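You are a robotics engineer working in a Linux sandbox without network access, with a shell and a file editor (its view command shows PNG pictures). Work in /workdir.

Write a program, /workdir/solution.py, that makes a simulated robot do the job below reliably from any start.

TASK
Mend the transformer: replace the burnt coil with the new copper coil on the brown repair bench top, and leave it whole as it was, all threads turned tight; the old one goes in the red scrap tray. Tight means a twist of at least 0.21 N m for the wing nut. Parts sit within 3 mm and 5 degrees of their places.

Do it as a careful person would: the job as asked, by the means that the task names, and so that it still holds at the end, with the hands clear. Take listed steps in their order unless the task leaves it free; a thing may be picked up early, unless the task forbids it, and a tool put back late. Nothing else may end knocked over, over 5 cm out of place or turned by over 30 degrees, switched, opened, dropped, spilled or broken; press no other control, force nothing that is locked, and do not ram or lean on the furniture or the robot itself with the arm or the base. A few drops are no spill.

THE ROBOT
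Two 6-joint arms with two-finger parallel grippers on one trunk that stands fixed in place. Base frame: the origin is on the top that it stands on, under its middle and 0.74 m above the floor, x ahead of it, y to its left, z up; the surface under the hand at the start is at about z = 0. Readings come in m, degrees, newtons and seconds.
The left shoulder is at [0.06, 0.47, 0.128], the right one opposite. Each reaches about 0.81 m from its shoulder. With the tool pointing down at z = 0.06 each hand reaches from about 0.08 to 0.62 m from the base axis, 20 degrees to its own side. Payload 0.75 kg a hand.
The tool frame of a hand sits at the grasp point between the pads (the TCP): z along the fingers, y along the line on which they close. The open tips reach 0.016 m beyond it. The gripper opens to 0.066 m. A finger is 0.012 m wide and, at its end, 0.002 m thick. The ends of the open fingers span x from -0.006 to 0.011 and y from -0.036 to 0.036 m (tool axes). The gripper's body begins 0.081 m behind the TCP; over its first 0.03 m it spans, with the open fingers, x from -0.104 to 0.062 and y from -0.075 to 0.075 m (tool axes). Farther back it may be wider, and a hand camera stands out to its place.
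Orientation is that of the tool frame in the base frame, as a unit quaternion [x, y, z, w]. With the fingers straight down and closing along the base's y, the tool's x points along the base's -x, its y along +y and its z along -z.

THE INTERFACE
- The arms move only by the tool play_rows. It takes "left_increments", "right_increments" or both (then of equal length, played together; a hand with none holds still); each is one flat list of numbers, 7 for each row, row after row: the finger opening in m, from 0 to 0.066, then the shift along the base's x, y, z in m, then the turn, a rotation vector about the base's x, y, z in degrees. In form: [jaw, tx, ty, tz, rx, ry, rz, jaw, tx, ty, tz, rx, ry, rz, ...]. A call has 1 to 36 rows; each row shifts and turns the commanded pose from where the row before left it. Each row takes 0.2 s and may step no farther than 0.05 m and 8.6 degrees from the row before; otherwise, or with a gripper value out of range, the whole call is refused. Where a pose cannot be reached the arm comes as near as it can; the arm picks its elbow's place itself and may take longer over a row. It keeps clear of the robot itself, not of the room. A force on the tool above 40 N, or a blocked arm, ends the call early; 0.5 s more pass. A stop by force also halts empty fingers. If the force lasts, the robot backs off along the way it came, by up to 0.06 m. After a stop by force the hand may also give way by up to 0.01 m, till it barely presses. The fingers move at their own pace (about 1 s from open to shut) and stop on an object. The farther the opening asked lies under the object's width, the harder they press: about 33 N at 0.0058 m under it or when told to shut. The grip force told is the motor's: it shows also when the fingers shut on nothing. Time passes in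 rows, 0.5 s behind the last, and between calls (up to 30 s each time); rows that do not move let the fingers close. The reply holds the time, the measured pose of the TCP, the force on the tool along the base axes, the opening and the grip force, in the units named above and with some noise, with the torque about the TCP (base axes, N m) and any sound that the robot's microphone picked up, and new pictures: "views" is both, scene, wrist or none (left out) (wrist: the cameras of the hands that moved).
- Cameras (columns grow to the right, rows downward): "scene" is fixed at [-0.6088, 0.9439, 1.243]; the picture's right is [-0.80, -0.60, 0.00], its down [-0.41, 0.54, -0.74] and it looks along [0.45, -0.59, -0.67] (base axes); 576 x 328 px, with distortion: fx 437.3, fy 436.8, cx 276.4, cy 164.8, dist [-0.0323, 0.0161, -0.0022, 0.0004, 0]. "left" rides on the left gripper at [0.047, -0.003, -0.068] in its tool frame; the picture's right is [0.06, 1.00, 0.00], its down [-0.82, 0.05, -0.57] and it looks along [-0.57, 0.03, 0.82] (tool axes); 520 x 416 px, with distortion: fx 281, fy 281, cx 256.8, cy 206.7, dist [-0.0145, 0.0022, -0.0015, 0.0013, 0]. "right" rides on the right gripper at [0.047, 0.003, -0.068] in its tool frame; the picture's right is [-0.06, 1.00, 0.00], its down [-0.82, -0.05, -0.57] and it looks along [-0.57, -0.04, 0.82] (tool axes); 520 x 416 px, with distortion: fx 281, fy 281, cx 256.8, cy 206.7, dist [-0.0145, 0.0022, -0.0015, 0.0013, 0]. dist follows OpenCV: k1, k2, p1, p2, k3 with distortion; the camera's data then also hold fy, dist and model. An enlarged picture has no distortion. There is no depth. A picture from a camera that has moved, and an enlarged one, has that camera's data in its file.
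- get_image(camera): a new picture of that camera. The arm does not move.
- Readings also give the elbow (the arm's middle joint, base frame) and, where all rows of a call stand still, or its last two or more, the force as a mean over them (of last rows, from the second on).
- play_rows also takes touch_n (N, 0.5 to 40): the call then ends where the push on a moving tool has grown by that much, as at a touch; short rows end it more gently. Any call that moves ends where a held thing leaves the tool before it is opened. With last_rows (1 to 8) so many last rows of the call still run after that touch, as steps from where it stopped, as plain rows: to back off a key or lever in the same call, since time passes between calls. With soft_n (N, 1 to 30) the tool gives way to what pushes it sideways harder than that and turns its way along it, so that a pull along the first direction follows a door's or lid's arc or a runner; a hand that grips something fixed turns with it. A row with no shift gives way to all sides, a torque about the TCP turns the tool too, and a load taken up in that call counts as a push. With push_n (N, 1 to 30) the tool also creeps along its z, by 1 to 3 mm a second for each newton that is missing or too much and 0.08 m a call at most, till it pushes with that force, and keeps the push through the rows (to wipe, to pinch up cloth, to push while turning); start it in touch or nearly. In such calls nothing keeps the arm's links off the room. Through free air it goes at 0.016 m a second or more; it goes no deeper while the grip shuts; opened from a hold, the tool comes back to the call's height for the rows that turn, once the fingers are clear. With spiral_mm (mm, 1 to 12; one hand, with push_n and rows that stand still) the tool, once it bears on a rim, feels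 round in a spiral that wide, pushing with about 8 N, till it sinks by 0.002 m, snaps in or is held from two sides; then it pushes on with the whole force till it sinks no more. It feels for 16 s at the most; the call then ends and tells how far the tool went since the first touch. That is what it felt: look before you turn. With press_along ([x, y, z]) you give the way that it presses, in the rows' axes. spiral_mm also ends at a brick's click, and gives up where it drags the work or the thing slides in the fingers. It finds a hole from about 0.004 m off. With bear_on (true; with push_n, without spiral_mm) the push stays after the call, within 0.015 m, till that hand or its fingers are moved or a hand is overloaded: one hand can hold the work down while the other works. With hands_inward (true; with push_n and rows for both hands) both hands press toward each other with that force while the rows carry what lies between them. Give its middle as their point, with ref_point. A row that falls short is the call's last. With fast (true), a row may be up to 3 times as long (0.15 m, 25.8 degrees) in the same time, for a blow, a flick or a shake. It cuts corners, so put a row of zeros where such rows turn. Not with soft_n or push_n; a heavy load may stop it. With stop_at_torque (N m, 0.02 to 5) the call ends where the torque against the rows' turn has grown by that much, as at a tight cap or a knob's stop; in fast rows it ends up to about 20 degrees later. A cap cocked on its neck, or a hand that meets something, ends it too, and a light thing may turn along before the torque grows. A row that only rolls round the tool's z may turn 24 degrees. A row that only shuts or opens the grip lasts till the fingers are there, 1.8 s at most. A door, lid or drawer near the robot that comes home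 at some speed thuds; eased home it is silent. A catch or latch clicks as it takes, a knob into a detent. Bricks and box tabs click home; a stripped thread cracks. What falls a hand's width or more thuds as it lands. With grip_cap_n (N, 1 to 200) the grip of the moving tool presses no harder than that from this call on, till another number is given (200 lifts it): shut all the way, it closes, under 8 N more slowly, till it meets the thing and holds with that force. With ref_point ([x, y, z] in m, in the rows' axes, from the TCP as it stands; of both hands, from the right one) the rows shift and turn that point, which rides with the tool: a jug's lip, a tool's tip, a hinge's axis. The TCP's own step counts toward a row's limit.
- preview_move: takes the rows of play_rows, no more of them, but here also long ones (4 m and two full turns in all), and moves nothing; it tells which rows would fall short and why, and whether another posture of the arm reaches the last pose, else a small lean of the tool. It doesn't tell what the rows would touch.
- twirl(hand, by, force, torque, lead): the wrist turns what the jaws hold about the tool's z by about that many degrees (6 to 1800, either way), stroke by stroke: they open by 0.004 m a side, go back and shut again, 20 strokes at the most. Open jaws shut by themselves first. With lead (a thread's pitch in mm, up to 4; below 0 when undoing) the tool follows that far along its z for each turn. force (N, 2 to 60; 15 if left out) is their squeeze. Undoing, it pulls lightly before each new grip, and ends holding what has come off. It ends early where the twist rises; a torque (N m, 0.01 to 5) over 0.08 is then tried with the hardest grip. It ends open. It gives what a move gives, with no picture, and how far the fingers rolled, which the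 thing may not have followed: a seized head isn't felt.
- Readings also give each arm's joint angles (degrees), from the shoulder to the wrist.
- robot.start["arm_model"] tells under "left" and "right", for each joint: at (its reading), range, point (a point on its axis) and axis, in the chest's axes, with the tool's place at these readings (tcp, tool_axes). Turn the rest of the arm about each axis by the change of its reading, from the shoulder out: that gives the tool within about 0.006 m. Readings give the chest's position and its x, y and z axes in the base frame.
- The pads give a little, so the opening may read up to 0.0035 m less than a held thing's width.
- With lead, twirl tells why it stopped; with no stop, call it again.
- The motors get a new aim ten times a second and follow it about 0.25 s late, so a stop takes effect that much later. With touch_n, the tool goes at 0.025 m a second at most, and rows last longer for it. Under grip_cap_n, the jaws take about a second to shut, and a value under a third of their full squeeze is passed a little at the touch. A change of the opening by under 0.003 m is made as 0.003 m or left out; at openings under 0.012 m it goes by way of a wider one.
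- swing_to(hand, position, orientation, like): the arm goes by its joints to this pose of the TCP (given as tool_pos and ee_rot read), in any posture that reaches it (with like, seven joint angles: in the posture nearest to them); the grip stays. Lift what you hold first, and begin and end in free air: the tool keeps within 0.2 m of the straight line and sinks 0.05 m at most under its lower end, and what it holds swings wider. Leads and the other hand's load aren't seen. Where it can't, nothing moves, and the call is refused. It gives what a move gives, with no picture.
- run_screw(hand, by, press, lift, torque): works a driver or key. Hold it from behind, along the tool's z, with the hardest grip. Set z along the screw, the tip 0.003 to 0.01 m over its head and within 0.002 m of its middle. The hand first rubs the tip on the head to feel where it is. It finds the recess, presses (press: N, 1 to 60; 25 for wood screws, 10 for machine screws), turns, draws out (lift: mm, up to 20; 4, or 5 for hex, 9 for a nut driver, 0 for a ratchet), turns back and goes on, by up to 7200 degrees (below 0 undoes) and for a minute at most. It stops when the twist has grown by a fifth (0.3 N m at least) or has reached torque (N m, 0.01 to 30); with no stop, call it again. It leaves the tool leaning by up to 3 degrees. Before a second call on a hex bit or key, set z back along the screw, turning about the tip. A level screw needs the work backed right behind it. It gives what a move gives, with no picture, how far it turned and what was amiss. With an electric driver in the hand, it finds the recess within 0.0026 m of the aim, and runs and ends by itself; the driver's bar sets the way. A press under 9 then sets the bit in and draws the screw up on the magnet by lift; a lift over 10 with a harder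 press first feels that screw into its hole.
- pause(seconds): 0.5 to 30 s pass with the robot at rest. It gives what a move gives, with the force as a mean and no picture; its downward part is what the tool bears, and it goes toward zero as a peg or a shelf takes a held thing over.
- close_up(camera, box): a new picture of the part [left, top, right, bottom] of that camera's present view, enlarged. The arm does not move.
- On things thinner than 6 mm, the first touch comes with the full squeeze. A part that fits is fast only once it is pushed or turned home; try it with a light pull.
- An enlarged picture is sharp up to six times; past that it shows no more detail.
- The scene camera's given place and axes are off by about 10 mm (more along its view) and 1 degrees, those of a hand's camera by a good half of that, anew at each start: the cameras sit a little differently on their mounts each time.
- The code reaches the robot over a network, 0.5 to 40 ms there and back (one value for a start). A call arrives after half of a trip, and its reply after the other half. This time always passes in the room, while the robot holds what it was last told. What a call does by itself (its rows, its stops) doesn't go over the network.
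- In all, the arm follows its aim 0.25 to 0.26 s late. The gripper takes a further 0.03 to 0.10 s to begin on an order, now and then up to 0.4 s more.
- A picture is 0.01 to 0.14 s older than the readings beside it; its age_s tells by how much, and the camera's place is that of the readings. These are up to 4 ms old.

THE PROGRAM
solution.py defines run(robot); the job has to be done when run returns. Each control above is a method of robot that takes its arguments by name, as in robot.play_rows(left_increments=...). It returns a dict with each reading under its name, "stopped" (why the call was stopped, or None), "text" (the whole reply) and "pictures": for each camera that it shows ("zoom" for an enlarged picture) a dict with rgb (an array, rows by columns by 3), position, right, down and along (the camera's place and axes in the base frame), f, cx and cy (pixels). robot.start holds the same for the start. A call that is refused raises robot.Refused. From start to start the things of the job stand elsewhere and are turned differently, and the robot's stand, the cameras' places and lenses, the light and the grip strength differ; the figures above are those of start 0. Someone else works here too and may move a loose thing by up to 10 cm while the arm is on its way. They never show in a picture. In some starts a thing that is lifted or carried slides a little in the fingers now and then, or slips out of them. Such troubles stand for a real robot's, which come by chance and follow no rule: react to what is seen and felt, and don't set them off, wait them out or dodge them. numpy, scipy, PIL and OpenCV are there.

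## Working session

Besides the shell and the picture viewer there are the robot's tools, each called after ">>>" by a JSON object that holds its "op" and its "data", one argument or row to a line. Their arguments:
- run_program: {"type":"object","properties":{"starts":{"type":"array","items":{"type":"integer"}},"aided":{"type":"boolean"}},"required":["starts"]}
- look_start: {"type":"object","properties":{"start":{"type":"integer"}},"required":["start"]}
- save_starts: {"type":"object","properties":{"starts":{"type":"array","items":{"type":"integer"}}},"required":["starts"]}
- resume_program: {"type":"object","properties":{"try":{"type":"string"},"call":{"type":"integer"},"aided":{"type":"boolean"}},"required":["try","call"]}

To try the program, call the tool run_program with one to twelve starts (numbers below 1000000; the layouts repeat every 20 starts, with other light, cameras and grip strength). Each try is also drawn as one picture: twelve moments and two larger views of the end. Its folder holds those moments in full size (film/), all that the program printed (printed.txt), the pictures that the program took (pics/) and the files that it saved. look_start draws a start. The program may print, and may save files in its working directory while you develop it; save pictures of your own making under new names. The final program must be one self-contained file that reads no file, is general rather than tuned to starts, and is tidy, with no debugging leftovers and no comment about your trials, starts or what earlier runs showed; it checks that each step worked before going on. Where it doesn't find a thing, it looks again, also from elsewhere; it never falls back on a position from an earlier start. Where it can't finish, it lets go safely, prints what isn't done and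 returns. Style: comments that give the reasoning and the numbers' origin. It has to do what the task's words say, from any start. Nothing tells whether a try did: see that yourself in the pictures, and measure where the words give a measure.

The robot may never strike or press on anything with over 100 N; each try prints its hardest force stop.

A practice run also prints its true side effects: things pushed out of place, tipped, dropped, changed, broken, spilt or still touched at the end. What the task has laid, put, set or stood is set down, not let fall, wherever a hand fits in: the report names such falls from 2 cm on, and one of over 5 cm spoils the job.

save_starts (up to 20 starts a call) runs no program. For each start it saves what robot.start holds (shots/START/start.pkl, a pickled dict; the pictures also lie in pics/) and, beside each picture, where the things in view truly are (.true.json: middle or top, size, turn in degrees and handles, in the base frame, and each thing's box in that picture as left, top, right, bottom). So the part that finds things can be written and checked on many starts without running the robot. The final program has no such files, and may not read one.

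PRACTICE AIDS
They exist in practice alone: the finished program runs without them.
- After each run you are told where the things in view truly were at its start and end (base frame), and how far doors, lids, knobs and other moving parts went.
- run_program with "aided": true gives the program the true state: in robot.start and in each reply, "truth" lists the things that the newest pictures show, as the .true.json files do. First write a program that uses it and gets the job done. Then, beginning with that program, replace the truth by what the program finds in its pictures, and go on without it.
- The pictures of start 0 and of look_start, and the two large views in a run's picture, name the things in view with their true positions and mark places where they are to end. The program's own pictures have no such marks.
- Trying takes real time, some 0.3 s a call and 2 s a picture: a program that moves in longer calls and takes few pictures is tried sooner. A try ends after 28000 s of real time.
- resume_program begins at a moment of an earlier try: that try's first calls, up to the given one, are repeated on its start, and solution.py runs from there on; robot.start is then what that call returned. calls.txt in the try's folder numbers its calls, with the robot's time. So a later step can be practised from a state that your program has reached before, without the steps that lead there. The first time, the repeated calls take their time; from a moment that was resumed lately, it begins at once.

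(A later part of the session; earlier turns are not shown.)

```bash
cd /workdir; cat dev/p2_vision.py
```

```text
# ---------------------------------------------------------------- shapes

class Shape:
    """A rigid thing as convex solids (they hide what lies behind) and points on its edges."""

    def __init__(self):
        self.solids = []
        self.edges = np.zeros((0, 14))

    def line(self, a, b, n1, n2, smooth=False, spacing=0.5 * MM):
        a, b = np.asarray(a, float), np.asarray(b, float)
        length = np.linalg.norm(b - a)
        n = max(1, int(round(length / spacing)))
        at = a + np.outer((np.arange(n) + 0.5) / n, b - a)
        rest = np.r_[(b - a) / length, n1, n2, smooth, length / n]
        self.edges = np.vstack([self.edges, np.hstack([at, np.tile(rest, (n, 1))])])
        return self

    def prism(self, outline, z0, z1, T=np.eye(4), smooth=False, edges='tbs', taper=1.0):
        """A convex outline (counter-clockwise, mm) drawn out from z0 to z1 (mm)."""
        low = np.c_[outline, np.full(len(outline), z0)] * MM
        high = np.c_[np.asarray(outline) * taper, np.full(len(outline), z1)] * MM
        sides = np.cross(np.roll(low, -1, 0) - low, high - low)
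        sides /= np.linalg.norm(sides, axis=1)[:, None]
        up = np.array([0.0, 0.0, 1.0])
        part = Shape()
        for k in range(len(low)):
            nxt = (k + 1) % len(low)
            if 't' in edges:
                part.line(high[k], high[nxt], up, sides[k])
            if 'b' in edges:
                part.line(low[k], low[nxt], -up, sides[k])
            if 's' in edges:
                part.line(low[k], high[k], sides[k - 1], sides[k], smooth)
        normals = np.vstack([sides, up, -up])
        part.solids.append(np.c_[normals, np.sum(normals * np.vstack([low, high[0], low[0]]), 1)])
        return self.add(part, T)

    def box(self, x, y, z, **options):
        return self.prism([(x[0], y[0]), (x[1], y[0]), (x[1], y[1]), (x[0], y[1])], *z, **options)

    def round(self, radius, z0, z1, **options):
        a = np.arange(24) * np.pi / 12
        return self.prism(radius * np.c_[np.cos(a), np.sin(a)], z0, z1, smooth=True, **options)

    def hull(self, points):
        planes = np.unique(ConvexHull(points).equations.round(7), axis=0)
        self.solids.append(planes * [1, 1, 1, -1])
        return self

    def add(self, other, T=np.eye(4), edges=True):
        R = T[:3, :3]
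        for planes in other.solids:
            normals = planes[:, :3] @ R.T
            self.solids.append(np.c_[normals, planes[:, 3] + normals @ T[:3, 3]])
        if edges:
            e = other.edges
            self.edges = np.vstack([self.edges, np.hstack(
                [apply(T, e[:, :3]), e[:, 3:6] @ R.T, e[:, 6:9] @ R.T, e[:, 9:12] @ R.T, e[:, 12:]])])
        return self

    def hides(self, eye, P, grow=-0.15 * MM):
        """Which of the points P lie behind one of the solids, seen from eye."""
        hidden = np.zeros(len(P), bool)
        for planes in self.solids:
            outside = planes[:, :3] @ eye - planes[:, 3] - grow
            rate = (P - eye) @ planes[:, :3].T
            t = -outside / np.where(np.abs(rate) < 1e-12, 1e-12, rate)
            enter = np.where(rate < 0, t, 0).max(1)
            leave = np.where(rate >= 0, t, 1).min(1)
            hidden |= np.maximum(enter, 0) < np.minimum(leave, 1)
        return hidden


# ---------------------------------------------------------------- pictures

def recent(method):
    """A property that is kept for the last few views only: such images take some megabytes each."""
    return property(lru_cache(5)(method))


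class View:
    """A picture without distortion, and the pose T of its camera."""

    def __init__(self, picture):
        self.f, self.c = picture['f'], np.array([picture['cx'], picture['cy']])
        rgb = np.ascontiguousarray(picture['rgb'], np.uint8)
        if picture.get('dist') is not None:
            K = np.array([[self.f, 0, self.c[0]], [0, picture.get('fy', self.f), self.c[1]], [0, 0, 1]])
            square = np.array([[self.f, 0, self.c[0]], [0, self.f, self.c[1]], [0, 0, 1]])
            maps = cv2.initUndistortRectifyMap(K, np.array(picture['dist'], float), None, square,
                                               rgb.shape[1::-1], cv2.CV_32FC1)
            rgb = cv2.remap(rgb, *maps, cv2.INTER_CUBIC, borderMode=cv2.BORDER_REPLICATE)
        self.rgb = rgb
        self.size = np.array(rgb.shape[1::-1])
        axes = np.array([picture['right'], picture['down'], picture['along']], float).T
        self.T = pose(picture['position'], Rot.from_matrix(axes).as_matrix())
        self.cover = Shape()
        self.brown = 0.21, 0.1

    def project(self, P):
        C = (np.asarray(P, float) - self.T[:3, 3]) @ self.T[:3, :3]
        return self.f * C[..., :2] / np.maximum(C[..., 2:], 1e-3) + self.c

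    def inside(self, uv, margin=3):
        return np.all((uv > margin) & (uv < self.size - 1 - margin), -1)

    def on_level(self, uv, z):
        """Where the rays through these pixels meet the level z."""
        uv = np.asarray(uv, float)
        rays = np.concatenate([(uv - self.c) / self.f, np.ones(uv.shape[:-1] + (1,))], -1) @ self.T[:3, :3].T
        return self.T[:3, 3] + rays * ((z - self.T[2, 3]) / np.minimum(rays[..., 2:], -1e-3))

    def sample(self, image, P):
        """The values of an image of this view's size at the points P; zero outside it."""
        uv = self.project(P)
        inside = self.inside(uv, 0) & ((P - self.T[:3, 3]) @ self.T[:3, 2] > 0.02)
        pixel = np.where(inside[..., None], np.round(uv), 0).astype(int)
        return (image[pixel[..., 1], pixel[..., 0]].T * inside.T).T

    @recent
    def vivid(self):
        """The picture for finding edges. Olive steel on brown wood differs in hue alone, so hue counts double."""
        smooth = cv2.GaussianBlur(self.rgb.astype(np.float32), (0, 0), 0.7)
        return np.maximum(2 * smooth - smooth.mean(2, keepdims=True), 0)

    @recent
    def colour(self):
        """Log ratios of red to green and of green to blue, which shade hardly alters, and log brightness."""
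        r, g, b = np.log(cv2.GaussianBlur(self.rgb.astype(np.float32), (0, 0), 1.4) + 2).transpose(2, 0, 1)
        return np.dstack([r - g, g - b, g])

    @cached_property
    def regions(self):
        """Masks of the pixels that the hand leaves free, and of those that look at the robot's stand."""
        coarse = self.size // 4
        P = self.on_level(np.stack(np.meshgrid(*[4 * np.arange(n) + 1.5 for n in coarse]), -1).reshape(-1, 2), 0.0)
        free = ~self.cover.hides(self.T[:3, 3], P, grow=2 * MM)
        stand = free & (np.abs(P[:, 0] - 0.1) < 0.27) & (np.abs(P[:, 1]) < 0.5)
        return [cv2.resize(np.uint8(mask.reshape(coarse[::-1])), tuple(self.size), interpolation=cv2.INTER_NEAREST) > 0
                for mask in (free, stand)]

    @cached_property
    def wood(self):
        """The colour of the bench in this picture."""
        redness, doubt = self.brown
        samples = self.colour[self.regions[1] & (np.abs(self.colour[..., 0] - redness) < doubt)]
        return np.median(samples, 0) if len(samples) > 2000 else np.array([redness, 0.27, 4.9])

    @cached_property
    def bare(self):
        """The pixels that show bare bench."""
        free, stand = self.regions
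        off = self.colour - self.wood
        like = (np.abs(off[..., 0]) < 0.05) & (np.abs(off[..., 1]) < 0.12) & (np.abs(off[..., 2] + 0.1) < 0.5)
        labels = ndimage.label(ndimage.binary_opening(free & (cv2.medianBlur(np.uint8(like), 5) > 0), iterations=2))[0]
        return (labels > 0) & (np.bincount(labels[stand], minlength=labels.max() + 1)[labels] > 1000)

    def tint(self, P):
        """How the colour at the points P differs from the bench's."""
        return np.median(self.sample(self.colour - self.wood, P), 0)

    def cluttered(self, P):
        """Which of the points P show something else than the bench or the hand, and which show the bench."""
        return self.sample(self.regions[0] & ~self.bare, P), self.sample(self.bare, P)

    def edge_cost(self, P, D, cut):
        """How far (0 to 1, at cut pixels) edge points P that run along D lie from the picture's edges."""
        uv, normal = self.normals(P, D)
        bins = np.round(np.arctan2(normal[..., 1], normal[..., 0]) * 12 / np.pi).astype(int) % 12
        pixel = np.clip(np.round(uv), 0, self.size - 1).astype(int)
        d = np.minimum(self.distance_maps[bins, pixel[..., 1], pixel[..., 0]] / (4 * cut), 1)
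        return np.where(self.inside(uv, 0), d, 0.8)

    @recent
    def distance_maps(self):
        """For each of 12 directions, the distance (quarter pixels) to the nearest edge that runs that way."""
        image = np.log(cv2.GaussianBlur(self.vivid, (0, 0), 0.7) + 25)
        gx, gy = cv2.Sobel(image, -1, 1, 0) / 8, cv2.Sobel(image, -1, 0, 1) / 8
        pick = np.argmax(gx ** 2 + gy ** 2, 2)[..., None]
        gx, gy = (np.take_along_axis(g, pick, 2)[..., 0] for g in (gx, gy))
        edge = cv2.Canny((gx * 4000).astype(np.int16), (gy * 4000).astype(np.int16),
                         0.012 * 4000, 0.03 * 4000, L2gradient=True) > 0
        angle = np.arctan2(gy, gx)
        others = (np.uint8(~edge | (np.abs(wrap(angle - k * np.pi / 12, np.pi)) > 14 * DEG)) for k in range(12))
        return np.array([np.uint8(4 * np.minimum(cv2.distanceTransform(other, cv2.DIST_L2, 3), 63) + 0.5) for other in others])

    def outline(self, shape, T, most=500, whole=False):
        """Points on the edges of the shape at T that this view shows, evenly spread."""
        e = shape.edges
        eye = apply(inv(T), self.T[:3, 3])
        ray = eye - e[:, :3]
        ray /= np.linalg.norm(ray, axis=1)[:, None]
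        face1, face2 = np.sum(ray * e[:, 6:9], 1) > 0, np.sum(ray * e[:, 9:12], 1) > 0
        e = e[np.where(e[:, 12] > 0, face1 != face2, face1 | face2)]
        P = apply(T, e[:, :3])
        uv = self.project(P)
        keep = (whole | self.inside(uv)) & ((P - self.T[:3, 3]) @ self.T[:3, 2] > 0.02)
        pixels = np.linalg.norm(self.project(P + e[:, 3:6] @ T[:3, :3].T * e[:, 13:]) - uv, axis=1) * keep
        step = max(2.5, pixels.sum() / (2 * most))
        e = e[np.diff(np.floor(np.r_[0, np.cumsum(pixels)] / step)) > 0]
        e = e[~shape.hides(eye, e[:, :3])]
        if not whole:
            e = e[~self.cover.hides(self.T[:3, 3], apply(T, e[:, :3]), grow=0.3 * MM)]
        return e[:, :3], e[:, 3:6]

    def normals(self, P, D):
        uv = self.project(P)
        along = self.project(P + 0.1 * MM * D) - uv
        along /= np.linalg.norm(along, axis=-1, keepdims=True) + 1e-12
        return uv, np.stack([-along[..., 1], along[..., 0]], -1)

    def steps_across(self, uv, normal, reach):
        """The strongest colour steps across each edge point: offsets (pixels) and merits (0 to 1)."""
        s = np.arange(-reach - 2, reach + 3, dtype=np.float32)
        along = np.c_[normal[:, 1], -normal[:, 0]]
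        profile = 0
        for t in (-1.5, 0, 1.5):
            at = ((uv + t * along)[:, None] + s[None, :, None] * normal[:, None]).astype(np.float32)
            profile = profile + cv2.remap(self.vivid, at[..., 0], at[..., 1], cv2.INTER_LINEAR,
                                          borderMode=cv2.BORDER_REPLICATE) / 3
        slope = np.linalg.norm(profile[:, 2:] - profile[:, :-2], axis=2) / 2
        left, mid, right = slope[:, :-2], slope[:, 1:-1], slope[:, 2:]
        contrast = mid / (profile[:, 2:-2].mean(2) + 40)
        merit = np.where((mid > left) & (mid >= right), contrast ** 2 / (contrast ** 2 + 0.05 ** 2), 0)
        offset = s[2:-2] + 0.5 * (left - right) / np.minimum(left - 2 * mid + right, -1e-6)
        top = np.argsort(-merit, 1)[:, :4]
        merit = np.take_along_axis(merit, top, 1)
        return np.where(merit > 0, np.take_along_axis(offset, top, 1), 0), merit


class Fit:
    """The pose of a shape that best lays its edges on those of some views.

    The pose is the guess, shifted and turned about the pivot; spread gives the doubt about
    these six numbers (base axes), as standard deviations or as a covariance.
    """

    def __init__(self, shape, views, guess, spread, pivot=None):
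        self.shape, self.views, self.guess = shape, views, guess
        self.pivot = guess[:3, 3] if pivot is None else np.asarray(pivot, float)
        spread = np.asarray(spread, float)
        self.prior = np.diag(spread ** 2) if spread.ndim == 1 else spread
        self.weight = np.linalg.inv(self.prior)
        self.x = np.zeros(6)
        self.cov, self.match, self.count = self.prior, 0.0, 0

    def at(self, x):
        R = rot(x[3:])
        return pose(self.pivot + x[:3] - R @ self.pivot, R) @ self.guess

    @property
    def T(self):
        return self.at(self.x)

    def search(self, number=1500, keep=3):
        """A swarm of poses, drawn from the doubt and bred toward the picture's edges."""
        rng = np.random.default_rng(0)
        root = np.linalg.cholesky(self.prior)
        sets = []
        for view in self.views:
            P, D = view.outline(self.shape, self.guess, most=220 // len(self.views))
            if len(P) > 5:
                P, D = apply(self.guess, P), D @ self.guess[:3, :3].T
                sets.append((view, P - self.pivot, D))
        if not sets:
            return self

        def cost(X, cut):
            R = Rot.from_rotvec(X[:, 3:]).as_matrix().transpose(0, 2, 1)
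            total = [view.edge_cost(P @ R + (self.pivot + X[:, None, :3]), D @ R, cut) for view, P, D in sets]
            return np.hstack(total).mean(1) + 0.002 * np.sum(X @ self.weight * X, 1)

        X = np.vstack([np.zeros(6), rng.normal(size=(number, 6)) @ root.T])
        view, P, D = sets[0]
        blur = np.median(np.linalg.norm(view.project(P.mean(0) @ Rot.from_rotvec(X[:, 3:]).as_matrix().transpose(0, 2, 1)
                                                     + self.pivot + X[:, :3]) - view.project(P.mean(0) + self.pivot), axis=1))
        cut = max(0.35 * blur, 5.0)
        for _ in range(7):
            best = X[np.argsort(cost(X, cut))[:30]]
            mix = best[rng.integers(30, size=(3, number // 3))]
            X = np.vstack([best, mix[0] + 0.5 * (mix[1] - mix[2]) * rng.uniform(0.2, 1.2, (number // 3, 1))
                           + 0.04 * rng.normal(size=(number // 3, 6)) @ root.T])
            cut = max(0.7 * cut, 3.0)
        results = []
        for x in X[np.argsort(cost(X, 3.0))[:keep * 8:8]]:
            self.x = x
            self.refine()
            results.append((self.match - 0.002 * self.x @ self.weight @ self.x, len(results),
                            self.x, self.cov, self.match, self.count))
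        self.x, self.cov, self.match, self.count = max(results)[2:]
        return self

    def refine(self, widths=(3.0, 1.5, 0.9)):
        """Gauss-Newton on the edge offsets; each point leans to the steps near it."""
        for width in widths:
            rows, offsets, merits = [], [], []
            T = self.T
            for view in self.views:
                P, D = view.outline(self.shape, T)
                if len(P) == 0:
                    continue
                P = apply(T, P)
                uv, normal = view.normals(P, D @ T[:3, :3].T)
                offset, merit = view.steps_across(uv, normal, int(3 * width + 1))
                depth = (P - view.T[:3, 3]) @ view.T[:3, 2]
                g = np.c_[normal * view.f, -np.sum(normal * (uv - view.c), 1)] / depth[:, None] @ view.T[:3, :3].T
                rows.append(np.c_[g, np.cross(P - self.pivot - self.x[:3], g)])
                offsets.append(offset)
                merits.append(merit)
            if not rows:
                self.match, self.count = 0.0, 0
                return self
            A, offset, merit = np.vstack(rows), np.vstack(offsets), np.vstack(merits)
            # Neighbouring points err alike, so all together count as some 60 at the most.
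            worth = min(0.3, 60 / len(A)) / max(0.6, 0.6 * width) ** 2
            dx = np.zeros(6)
            for _ in range(8):
                like = merit * np.exp(-0.5 * ((offset - (A @ dx)[:, None]) / width) ** 2)
                share = like / (like.sum(1, keepdims=True) + 0.15)
                H = worth * (A.T * share.sum(1)) @ A + self.weight
                dx = np.linalg.solve(H, worth * A.T @ np.sum(share * offset, 1) - self.weight @ self.x)
            self.x = np.r_[self.x[:3] + dx[:3], rotvec(rot(dx[3:]) @ rot(self.x[3:]))]
            self.cov, self.count = np.linalg.inv(H), len(A)
            self.match = float(np.mean(np.max(
                merit * np.exp(-0.5 * ((offset - (A @ dx)[:, None]) / 1.2) ** 2), 1)))
        return self


def hunt(shape, view, rest=np.eye(4), keep=4, around=None):
    """The likeliest poses of a shape that lies as rest has it, turned any way, in a circle (middle, radius)."""
    corners = apply(rest, shape.edges[:, :3])
    middle, reach = (corners.min(0) + corners.max(0)) / 2, np.ptp(corners[:, :2], axis=0).max() / 2
    # Steps of 4 pixels or 2 mm, along the bench and at the shape's ends as it turns.
    pixel = (view.T[2, 3] - middle[2]) / view.f
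    step = max(4 * pixel, 2 * MM)
    # Farther out than the camera is high, things look too small and too slanted.
    centre, radius = around or (view.on_level(view.size * [0.5, 0.4], 0.0), 0.75 * view.T[2, 3])
    line = np.arange(-radius, radius, step)
    spots = np.stack(np.meshgrid(line, line, 0.0), -1).reshape(-1, 3)
    spots = spots[np.hypot(*spots.T[:2]) < radius] + [*centre[:2], 0]
    spots = spots[view.cluttered(spots + [0, 0, middle[2]])[0]]
    # Within one patch the camera sees much the same edges of it.
    patch = np.unique(np.round(spots / (20 * step)), axis=0, return_inverse=True)[1].ravel()
    found = []
    for yaw in np.linspace(0, np.pi, 2 + int(np.pi * reach / step / 1.5), endpoint=False):
        turned = pose(R=rz(yaw)) @ pose([-middle[0], -middle[1], 0]) @ rest
        for k in np.unique(patch):
            here = spots[patch == k]
            P, D = view.outline(shape, shifted(turned, here.mean(0)), most=50, whole=True)
            if len(P) > 12:
                cost = view.edge_cost(apply(turned, P) + here[:, None], D @ turned[:3, :3].T, 1.25 * step / pixel).mean(1)
                found.append((cost.min(), shifted(turned, here[cost.argmin()])))
    best, inner = [], apply(inv(rest), middle)
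    for _, T in sorted(found, key=lambda pair: pair[0]):
        if len(best) < keep and all(np.linalg.norm(apply(T, inner) - apply(S, inner)) > reach / 2
                                    or abs(wrap(yaw_of(T @ inv(S)), np.pi)) > 25 * DEG for S in best):
            best.append(T)
    return best
```

```bash
cd /workdir; cat dev/p3_parts.py dev/p3z_bench.py
```

```text
# ---------------------------------------------------------------- the parts (mm)

def at(x, y=0.0, z=0.0, turn=0.0):
    return pose(np.array([x, y, z]) * MM, rz(turn))


HALF_TURN = at(0, turn=np.pi)
TIPS, PAD = 16 * MM, 3.8 * MM
CORNERS = (1, 1), (-1, 1), (-1, -1), (1, -1)
STUD_X, STUD_TOP, SLEEVE_TOP = 86, 114, 92
COIL_Z, LEG_TOP, BAR_Z, CHANNEL_Z, NUT_Z, THREAD_TOP = 26, 80, 80, 88, 99, 105


def rounded(x, y, radius):
    """The outline of a rectangle with these half sides and round corners."""
    return [(a * (x - radius) + radius * np.cos(t), b * (y - radius) + radius * np.sin(t))
            for k, (a, b) in enumerate(CORNERS) for t in (k + np.arange(5) / 4) * np.pi / 2]


def coil_shape():
    s = Shape().box((-23, 23), (-26, 26), (0, 2.5)).box((-23, 23), (-26, 26), (49.5, 52))
    s.prism(rounded(21.8, 24.8, 7.5), 2.5, 49.5, smooth=True, edges='s')
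    bore = [np.array([a * 11.5, b * 14.5, 52]) * MM for a, b in CORNERS]
    for k, (a, b) in enumerate(CORNERS):
        s.line(bore[k - 1], bore[k], (0, 0, 1), (0, 0, 1))
        s.box((-2.5, 2.5), (-0.5, 0.5), (52, 59), T=at(13 * a, 23 * b), edges='ts')
    return s


def nut_shape():
    s = Shape().round(6.58, 0, 7.1)
    wing = [(5, 1.2), (11, 3.5), (16.3, 8.5), (16.4, 14), (14, 17), (10, 16), (5.5, 7.5)]
    for turn in (-np.pi / 2, np.pi / 2):
        s.prism(np.array(wing) * 1.012, -1.5, 1.5, T=pose(R=rz(turn) @ rot([np.pi / 2, 0, 0])))
    return s


def channel_shape():
    s = Shape().box((-100, 100), (-17.5, 17.5), (8, 11), edges='ts')
    for y in ((15, 17.5), (-17.5, -15)):
        s.box((-100, 100), y, (0, 8), edges='bs')
    return s


def stud_shape():
    s = Shape().round(5, 4.5, SLEEVE_TOP).round(3, SLEEVE_TOP, STUD_TOP - 1.5, edges='s')
    return s.round(3, STUD_TOP - 1.5, STUD_TOP, taper=2 / 3, edges='ts')


def leg_shape():
    return Shape().box((-11, 11), (-14, 14), (COIL_Z, LEG_TOP), edges='ts')


def core_shape():
    s = Shape().box((-100, 100), (-42, 42), (0, 4.5)).box((-77, 77), (-14.5, 14.5), (4.5, COIL_Z), edges='')
    for y in ((14.5, 24.5), (-24.5, -14.5)):
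        s.box((-80, 80), y, (4.5, COIL_Z))
    for end in (-1, 1):
        s.add(STUD, at(end * STUD_X))
    return s


def finger_shape(width):
    s = Shape()
    near, far, outer = (8.82, -0.1, 16), (-1.14, -0.16, 16), (8.82, 1.46, 16)
    for side in (-1, 1):
        def place(points):
            return (np.array(points, float) * MM + [0, width / 2, 0]) * [1, side, 1]
        for a, b in ((near, far), (outer, (14.32, 14.01, -12)), (far, (-19.97, 5.15, -35))):
            s.line(*place([a, b]), (1, 0, 0), (0, 0, -1))
        s.hull(place([near, far, outer, (-1.14, 1.46, 16)]
                     + [(x, y, -45) for x in (-23.7, 20.8) for y in (6.2, 28.8)]))
        s.hull(place([(x, y, z) for x in (-20, 22) for y in (8, 70) for z in (-50, -24)]))
    return s


def hand_points(width):
    """Points on the outside of a hand, in its tool frame: fingers, rail, camera, bracket and wrist."""
    half = width / 2 / MM
    points = [(4, half + 1, 16), (4, half + 8, 2), (4, half + 14, -12), (18, half + 22, -30), (-18, half + 22, -30),
              (32, 75, -50), (-32, 75, -50), (32, 40, -50), (-32, 40, -50), (0, 75, -50), (32, 75, -130), (-32, 75, -130),
              (62, 18, -58), (62, 18, -100), (-70, 24, -81), (-104, 24, -81), (-104, 24, -130), (35, 35, -200), (-35, 35, -200)]
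    return np.array([(x, side * y, z) for x, y, z in points for side in (-1, 1)]) * MM


COIL, NUT, CHANNEL, STUD, LEG = coil_shape(), nut_shape(), channel_shape(), stud_shape(), leg_shape()
STUD_END = Shape().round(2, -0.1, 0, edges='t')
BAR = Shape().box((-80, 80), (-14, 14), (0, 16))
CORE = core_shape()
TRAY = Shape().prism(rounded(75, 60, 9), 0, 30, smooth=True).prism(rounded(72, 57, 6), 4, 30, edges='t')
FLANGE = np.array([(x, y, 52) for x in (-18, -6, 0, 6, 18) for y in (-22, 0, 22) if (abs(x) > 12) == (y == 0)]) * MM


# ---------------------------------------------------------------- room on the bench

class Bench:
    """What stands on the bench: columns of 1 cm cubes that no picture has shown to be empty."""

    STEP, CORNER = 0.01, np.array([-0.35, -0.55, 0.0])
    cubes = CORNER + STEP * np.stack(np.indices((90, 110, 28)), -1)

    def __init__(self):
        self.votes = np.zeros(self.cubes.shape[:3], np.int16)
        self.room = None

    def carve(self, view):
        """A cube is empty if the bench shows through it; 3 pixels allow for the camera's error."""
        self.votes += view.sample(cv2.erode(np.uint8(view.bare), np.ones((7, 7))), self.cubes)
        self.room = None

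    def forget(self, T, size):
        """Take a thing off the map whose shape and place are known better."""
        near = np.all(np.abs(apply(inv(T), self.cubes[:, :, 0])[..., :2]) < size[:2] / 2 + 0.02, -1)
        self.votes[near], self.room = 9, None

    def block(self, P, height):
        for i, j, _ in np.round((P - self.CORNER) / self.STEP).astype(int):
            self.votes[i:i + 1, j:j + 1, :int(height / self.STEP)] = 0
        self.room = None

    def clearance(self, P):
        if self.room is None:
            solid = np.cumprod(self.votes == 0, 2) > 0
            # Shaded floor can pass for bench in one picture, so it takes two to vouch for a place.
            solid[..., 0] |= self.votes[..., 0] < 2
            solid = np.pad(solid, ((0, 0), (0, 0), (0, 25)))
            # The robot's mast leans back from the origin over bench that looks bare.
            x, y, _ = self.cubes[:, :, 0].transpose(2, 0, 1)
            solid[(np.abs(x + 0.07) < 0.075) & (np.abs(y) < 0.025)] = True
            self.room = (ndimage.distance_transform_edt(~solid) - 0.5 * ndimage.distance_transform_edt(solid)) * self.STEP
        return ndimage.map_coordinates(self.room, ((P - self.CORNER) / self.STEP).T, order=1, mode='nearest').T
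```

```bash
cd /workdir; cat dev/p4_cell.py
```

```text
# ---------------------------------------------------------------- calibration

class Hand(Arm):
    """An arm whose true pose is kept known through its camera."""

    SPREAD = np.r_[np.array([1.0, 0.8, 0.8, 2.5, 1.5, 2.5]) * DEG, [5 * MM] * 3, [0.6 * DEG] * 3,
                   np.array([0.5, 0.5, 0.8]) * MM, [0.2 * DEG] * 3]

    REACH = 0.592

    def __init__(self, cell, side, first):
        super().__init__(cell, side)
        self.sign = np.sign(self.shoulder[1])
        self.own = slice(first, first + 18)
        picture = cell.robot.start['pictures'][side]
        self.lens = picture['f'], np.array([picture['cx'], picture['cy']]), np.array(picture['rgb'].shape[1::-1])
        self.mount = inv(self.T) @ View(picture).T
        self.seen_from = self.T
        self.held, self.brown = None, None

    def fading(self, T):
        d = gap(self.seen_from, T)
        return np.exp(-np.linalg.norm(d[:3]) / 0.15 - np.linalg.norm(d[3:]) / (120 * DEG))

    def tool(self, state=None):
        e = (self.cell.state if state is None else state)[self.own]
        return moved(self.fk(self.q + e[:6]), e[12:] * self.fading(self.T))

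    def eye(self, state=None):
        """The camera in the tool's frame."""
        return moved(self.mount, (self.cell.state if state is None else state)[self.own][6:12])

    def reading_for(self, T):
        e = self.cell.state[self.own]
        azimuth, _, twist = self.polar(T)
        was = self.polar(self.T)
        q = self.q + e[:6]
        q[0] += wrap(azimuth - was[0]) * np.sign(self.axes[0, 2])
        q[5] += (twist - was[2]) * np.sign(self.axes[5, 2])
        return self.fk(self.ik(moved(T, -e[12:] * self.fading(T)), q) - e[:6])

    def aim(self, poses, **options):
        stopped = super().aim(poses, **options)
        if stopped and self.held:
            # What slips out is missed half a second late: two or three rows back.
            here = np.argmin([np.abs(gap(T, self.T) * [1, 1, 1, 0.1, 0.1, 0.1]).max() for T in poses])
            self.check_grip(gap(poses[here], poses[max(here - 2, 0)])[:3])
        return stopped

    def check_grip(self, back=0.0):
        if self.width < self.jaw + 2 * MM or self.squeeze < 8:
            note(self.cell, 'GRIP', self.width, self.squeeze)  #dev
            part = self.held
            part.T = shifted(self.tool() @ part.in_hand, back)
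            self.hold(None)
            self.jaw = OPEN
            raise Missing(part)

    def reaches(self, T):
        """Whether the arm can get to T, and 8 mm nearer its own shoulder, which it keeps well clear of."""
        route = [self.command] + self.route(T, 0.25)[1:-1]
        route += [self.reading_for(shifted(T, d)) for d in (0, (self.shoulder - T[:3, 3]) * [1, 1, 0] * 0.008 / self.polar(T)[1] - 0.004 * UP)]
        rows = np.concatenate([np.r_[self.jaw, gap(a, b) / ROW_UNITS] for a, b in zip(route, route[1:])])
        return 'every row is in reach' in self.cell.call('preview_move', **{self.side + '_increments': rows.tolist()})['text']

    def move(self, *stations, **options):
        return self.go(*[self.reading_for(T) for T in stations], **options)

    def place(self, T, step=0.012, **options):
        d = gap(self.tool(), T)
        if np.linalg.norm(d[:3]) > 4 * MM or np.linalg.norm(d[3:]) > 2 * DEG:
            self.move(T, step=step)
        return self.settle(self.reading_for(T), **options)

    def route(self, T, height):
        """Up to the given height, round the shoulder on an arc that keeps off the mast, and down to T."""
        start = self.tool()
        (a0, r0, t0), (a1, r1, t1) = self.polar(start), self.polar(T)
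        tilt = rotvec(rz(-a0 - t0 + a1 + t1) @ start[:3, :3] @ T[:3, :3].T)
        z0, z1 = max(start[2, 3], height), max(T[2, 3], height)

        def station(s, radius, least=0.0):
            azimuth, twist = a0 + s * wrap(a1 - a0), t0 + s * (t1 - t0)
            R = rz(azimuth + twist - a1 - t1) @ rot((1 - s) * tilt) @ T[:3, :3]
            S = pose([*(self.shoulder[:2] + radius * np.array([np.cos(azimuth), np.sin(azimuth)])), z0 + s * (z1 - z0)], R)
            while self.stretch(S) > self.REACH and S[2, 3] > least + 5 * MM:
                S = shifted(S, -5 * MM * UP)
            return S

        arc = (0.24, 0.3) if abs(wrap(a1 - a0)) > 15 * DEG else (0.0, 1.0)
        n = int(max(abs(t1 - t0) / (30 * DEG), abs(wrap(a1 - a0)) / (10 * DEG))) + 1
        low = min(start[2, 3], T[2, 3])
        stations = ([station(0, r0, start[2, 3])] + [station(s, np.clip(r0 + s * (r1 - r0), *arc), low) for s in np.arange(n + 1) / n]
                    + [station(1, r1, T[2, 3]), T])
        keep = [start]
        for S in stations:
            if np.abs(gap(keep[-1], S)).max() > 2 * MM or S is T:
                keep.append(S)
        return keep

    def grip(self, width, **options):
        return self.rows([np.r_[width, np.zeros(6)]] * 2, **options)

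    def look(self, point=None, times=2.0, whole=True):
        """New pictures: the whole view and, if a point is given, the part around it, enlarged."""
        self.cell.age(self)
        views = []
        if whole:
            views.append(View(self.cell.call('get_image', camera=self.side)['pictures'][self.side]))
        if point is not None:
            f, centre, size = self.lens
            C = apply(inv(self.tool() @ self.eye()), point)
            half = size / times / 2
            middle = np.clip(f * C[:2] / max(C[2], 0.01) + centre, half, size - half)
            box = [float(x) for x in np.r_[middle - half, middle + half]]
            views.append(View(self.cell.call('close_up', camera=self.side, box=box)['pictures']['zoom']))
        return self.posed(views)

    def inspect(self, part, T):
        """Pictures of a part at T. Of a long one, the far end tells where it lies along its length."""
        if part.shape is TRAY:
            return self.look()
        if not part.long:
            return self.look(apply(T, part.centre), 3.0 if part.shape is NUT else 1.5)
        ends = apply(T, [[end * (part.size[0] / 2 - 0.008), 0, part.size[2]] for end in (-1, 1)])
        return self.look(min(ends, key=lambda end: end @ self.tool()[:3, 0]), 4.0)

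    def posed(self, views, load=True):
        cover = Shape().add(finger_shape(self.width), self.tool(), edges=False)
        if load and self.held is not None:
            cover.add(self.held.shape, self.tool() @ self.held.in_hand, edges=False)
        for view in views:
            view.T, view.cover, view.brown = self.tool() @ self.eye(), cover, self.brown or view.brown
        return views

    def learn_mount(self, views):
        fingers = finger_shape(self.width)
        fingers.solids = []
        for view in views:
            view.T, view.cover = self.eye(), Shape()
        fit = self.cell.learn(fingers, views, lambda state: inv(self.eye(state)), np.zeros(3), 0.6)
        self.posed(views)
        return fit

    def learn_pose(self, views, without=None, least=0.45):
        cell = self.cell
        shape = cell.assembly(without)
        if without is not None:
            shape.add(without.shape, without.fitted, edges=without.shape is CHANNEL and not without.moved)
        fit = cell.learn(shape, views,
                         lambda state: inv(self.tool(state) @ self.eye(state)) @ cell.core(state),
                         self.tool()[:3, 3], least)
        self.posed(views)
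        return fit

    def learn_load(self, views):
        """Fit the held part in the hand: it can slide and swivel only in the plane of the pads."""
        part = self.held
        self.posed(views, load=False)
        tool, tips = self.tool(), np.array([0, 0, 0.012])
        across = max(*part.in_hand[:3, :2].T, *-part.in_hand[:3, :2].T, key=lambda axis: axis[1])
        guess = pose(tips, rot(np.cross(across, [0, 1, 0]))) @ pose(-tips) @ part.in_hand
        guess[1, 3] = 0
        # A nut, held by its wing tips alone, can also twist about its own axis.
        axes = block_diag(tool[:3, :3], tool[:3, :3] @ np.c_[np.cross([0, 1, 0], guess[:3, 2]), [0, 1, 0], guess[:3, 2]])
        fits = []
        for wide in (1, 3):
            spread = wide * np.r_[np.array([3.0, 0.4, 2.5]) * MM, np.array([0.4, 4.0, part.twists]) * DEG]
            fits.append(part.fit(views, tool @ guess, axes * spread ** 2 @ axes.T, apply(tool, tips)))
            if fits[-1].match >= part.least + 0.1:
                break
        fit = max(fits, key=lambda f: f.match)
        fit.good = fit.match >= part.least - 0.05
        if fit.good:
            part.in_hand = inv(tool) @ fit.T
        self.posed(views)
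        return fit

    def hold(self, part):
        self.held, self.weight = part, part.weight if part else 0.0


class Part:
    play = 1 * MM
    moved = False

    def __init__(self, name, shape, seat, size, opening=0, tips=0, entry=0, weight=0.0):
        self.name, self.shape, self.seat, self.weight = name, shape, seat, weight
        self.size = np.array(size) * MM
        self.opening, self.tips, self.entry = opening * MM, tips * MM, entry * MM
        self.least, self.twists = (0.35, 8.0) if shape is NUT else (0.45, 0.6)
        self.long = shape in (BAR, CHANNEL)
        self.fitted = seat
        self.T = None
        self.in_hand = None
        self.missed = []

    def fit(self, views, guess, spread, pivot=None, **swarm):
        """Lay the part on the views. A long one's sides match anywhere along it, so an end has to match too."""
        fit = Fit(self.shape, views, guess, spread, pivot).search(**swarm)
        if self.long and fit.match >= self.least:
            ends = Shape().add(self.shape)
            ends.edges = ends.edges[np.abs(ends.edges[:, 3]) < 0.5]

            def end_match(T, views):
                end = Fit(ends, views, T, np.full(6, 1e-5)).refine((1.0,))
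                return end.match * (end.count >= 8)

            slid = max((fit.T @ at(x) for x in range(-90, 91)), key=lambda T: end_match(T, views[:1]))
            if np.linalg.norm(gap(slid, fit.T)[:3]) > 3 * MM:
                other = Fit(self.shape, views, slid, spread, pivot).search(**swarm)
                fit = max(fit, other, key=lambda f: 3 * f.match + end_match(f.T, views))
            fit.match *= end_match(fit.T, views) > 0.25
        return fit

    def grip(self, lean=0.0):
        """The tool's pose in the part's frame."""
        return down([0, 0, self.tips], 0) @ pose(R=rot([0, -lean, 0])) @ pose([-PAD * (self.shape is not NUT), 0, -TIPS])

    def working_grips(self):
        """The grips with which the part can be fitted, and what each costs."""
        for lean in np.arange(-20, 21, 5) * DEG if self.shape is COIL else [0.0]:
            for turn in (np.eye(4), HALF_TURN):
                yield turn @ self.grip(lean), (lean / (12 * DEG)) ** 2

    def makeshift_grips(self):
        """Grips from all round, good enough to bring the part to a better place or nearer to upright."""
        waist, beyond, turns, most = {COIL: (26, 3, [0, 90], 180), NUT: (11.3, 4, [-20, -10, 0, 10, 20], 180),
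                                      BAR: (8, 3, [0], 30), CHANNEL: (6.5, 3, [0], 30)}[self.shape]
        for turn in turns + [turn + 180 for turn in turns]:
            for lean in np.arange(-most, most + 1, 5) * DEG:
                yield (down(UP * waist * MM, turn * DEG) @ pose(R=rot([0, lean, 0])) @ pose([-PAD, 0, beyond * MM - TIPS]),
                       (np.sin(2 * turn * DEG) / 0.7) ** 2)

    @property
    def centre(self):
        return UP * self.size[2] / 2

    @property
    def corners(self):
        return np.array([(x, y, z) for x, y in CORNERS for z in (0, 2)]) * self.size / 2

    def lying(self, turn):
        """The part turned by this rotation vector, its middle over the origin and its lowest point at zero."""
        R = rot(turn)
        return pose([*-(R @ self.centre)[:2], -(self.shape.edges[:, :3] @ R[2]).min()], R)

    def rests(self):
        """The ways in which the part can lie on a level top, upright first."""
        turns = {COIL: [(0, 90), (0, -90), (90, 0), (-90, 0), (180, 0)], NUT: [(0, 90), (0, -90)],
                 BAR: [(90, 0)], CHANNEL: [(180, 0)], TRAY: []}[self.shape]
        return [self.lying(np.radians([*turn, 0])) for turn in [(0, 0)] + turns]

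    def landing(self, grip):
        """The most upright way to set the part down from this grip: its pose as it touches, and once it rests.

        The hand can lean 42 degrees before its camera meets the bench, and 22 more are made
        up by the part, which falls back on its base from well beyond that.
        """
        axis = grip[:3, 1] * [1, 1, 0] / np.hypot(*grip[:2, 1])
        lean = np.arctan2(np.cross(UP, grip[:3, 2]) @ axis, -grip[2, 2])
        rest = np.sign(lean) * np.ceil((abs(lean) - 64 * DEG) / (np.pi / 2)) * np.pi / 2
        return self.lying(axis * np.clip(rest, lean - 42 * DEG, lean + 42 * DEG)), self.lying(axis * rest)

    def footprint(self, margin=0.0):
        """Points some 2 cm apart all over the part's underside, widened by the margin."""
        x, y = (np.linspace(-half, half, 2 + int(half / 0.01)) for half in self.size[:2] / 2 + margin)
        return np.stack(np.meshgrid(x, y, 0.0), -1).reshape(-1, 3)


class Cell:
    def __init__(self, robot):
        self.robot = robot
        self.hands = Hand(self, 'left', 0), Hand(self, 'right', 18)
        self.state = np.zeros(42)
        self.doubt = np.diag(np.r_[Hand.SPREAD, Hand.SPREAD, np.ones(6)] ** 2)
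        self.core_guess = None
        self.bench = Bench()
        self.nuts = [Part(name + ' wing nut', NUT, at(x, 0, NUT_Z, np.pi / 2), (13, 33, 17), 44, 4.5, STUD_TOP, 0.1)
                     for name, x in (('right', STUD_X), ('left', -STUD_X))]
        self.channel = Part('clamp channel', CHANNEL, at(0, 0, CHANNEL_Z), (200, 35, 11), 50, 3.5, STUD_TOP - 8, 1.5)
        self.bar = Part('laminated bar', BAR, at(0, 0, BAR_Z), (160, 28, 16), 40, 5, SLEEVE_TOP, 3.0)
        *self.coils, self.new = (Part('coil', COIL, at(x, 0, COIL_Z), (46, 52, 52), 66, 36, LEG_TOP, 1.5) for x in (-55, 0, 55, 0))
        self.new.name, self.new.fitted, self.burnt = 'new coil', None, None
        self.tray = Part('scrap tray', TRAY, None, (150, 120, 30))
        self.parts = [*self.nuts, self.channel, self.bar, *self.coils, self.new, self.tray]

    def call(self, name, **arguments):
        reply = getattr(self.robot, name)(**arguments)
        if 'left_tool_pos' in reply:
            for hand in self.hands:
                hand.read(reply)
            self.clock = reply['clock']
        return reply

    def core(self, state=None):
        return moved(self.core_guess, (self.state if state is None else state)[36:])

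    def reset_core(self, T):
        """Start afresh from a sighting of the transformer at T, which may be some centimetres off."""
        self.core_guess, self.state[36:] = level(T), 0
        self.doubt[36:], self.doubt[:, 36:] = 0, 0
        self.doubt[36:, 36:] = np.diag(np.r_[25 * MM, 25 * MM, 1 * MM, 0.15 * DEG, 0.15 * DEG, 4 * DEG] ** 2)

    def assembly(self, without=None):
        s = Shape().add(CORE)
        if self.bar.fitted is None:
            for x in (-55, 0, 55):
                s.add(LEG, at(x))
        for part in self.parts:
            if part.fitted is not None and part is not without:
                s.add(part.shape, part.fitted, edges=part.shape is not NUT and not part.moved)
        return s

    def age(self, hand):
        keep = np.ones(42)
        rest = slice(hand.own.start + 12, hand.own.stop)
        keep[rest] = 0.95 * hand.fading(hand.T)
        fresh = np.zeros(42)
        fresh[rest] = (1 - keep[rest] ** 2) * Hand.SPREAD[12:] ** 2
        fresh[[36, 37, 41]] = (0.15 * MM) ** 2, (0.15 * MM) ** 2, (0.05 * DEG) ** 2
        self.state = self.state * keep
        self.doubt = self.doubt * np.outer(keep, keep) + np.diag(fresh)
        hand.seen_from = hand.T

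    def learn(self, shape, views, in_camera, pivot, least):
        """Fit a shape whose pose in the camera's frame follows from the state, and update that."""
        camera = views[0].T
        guess = camera @ in_camera(self.state)

        def offset(state):
            D = camera @ in_camera(state) @ inv(guess)
            return np.r_[apply(D, pivot) - pivot, rotvec(D)]

        def slopes(state):
            x = offset(state)
            return x, np.array([offset(state + 1e-5 * e) - x for e in np.eye(42)]).T / 1e-5

        x, G = slopes(self.state)
        spread = 2 * G @ self.doubt @ G.T + np.diag(np.r_[[0.7 * MM] * 3, [0.3 * DEG] * 3] ** 2)
        fit = Fit(shape, views[:1], guess, spread, pivot).search()
        if len(views) > 1:
            fit.views = views
            fit.refine()
        fit.good = fit.match >= least and fit.count >= 40
        if fit.good:
            total = np.linalg.inv(fit.cov)
            floor = np.linalg.inv(np.eye(6) + (total - fit.weight) @ np.diag(np.r_[[0.05 * MM] * 3, [0.04 * DEG] * 3] ** 2))
            H, b = floor @ (total - fit.weight), floor @ total @ fit.x
            before, weight = self.state, np.linalg.inv(self.doubt)
            for k in range(3):
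                if k:
                    x, G = slopes(self.state)
                self.doubt = np.linalg.inv(weight + G.T @ H @ G)
                self.state = self.state + self.doubt @ (G.T @ (b - H @ x) - weight @ (self.state - before))
        return fit
```

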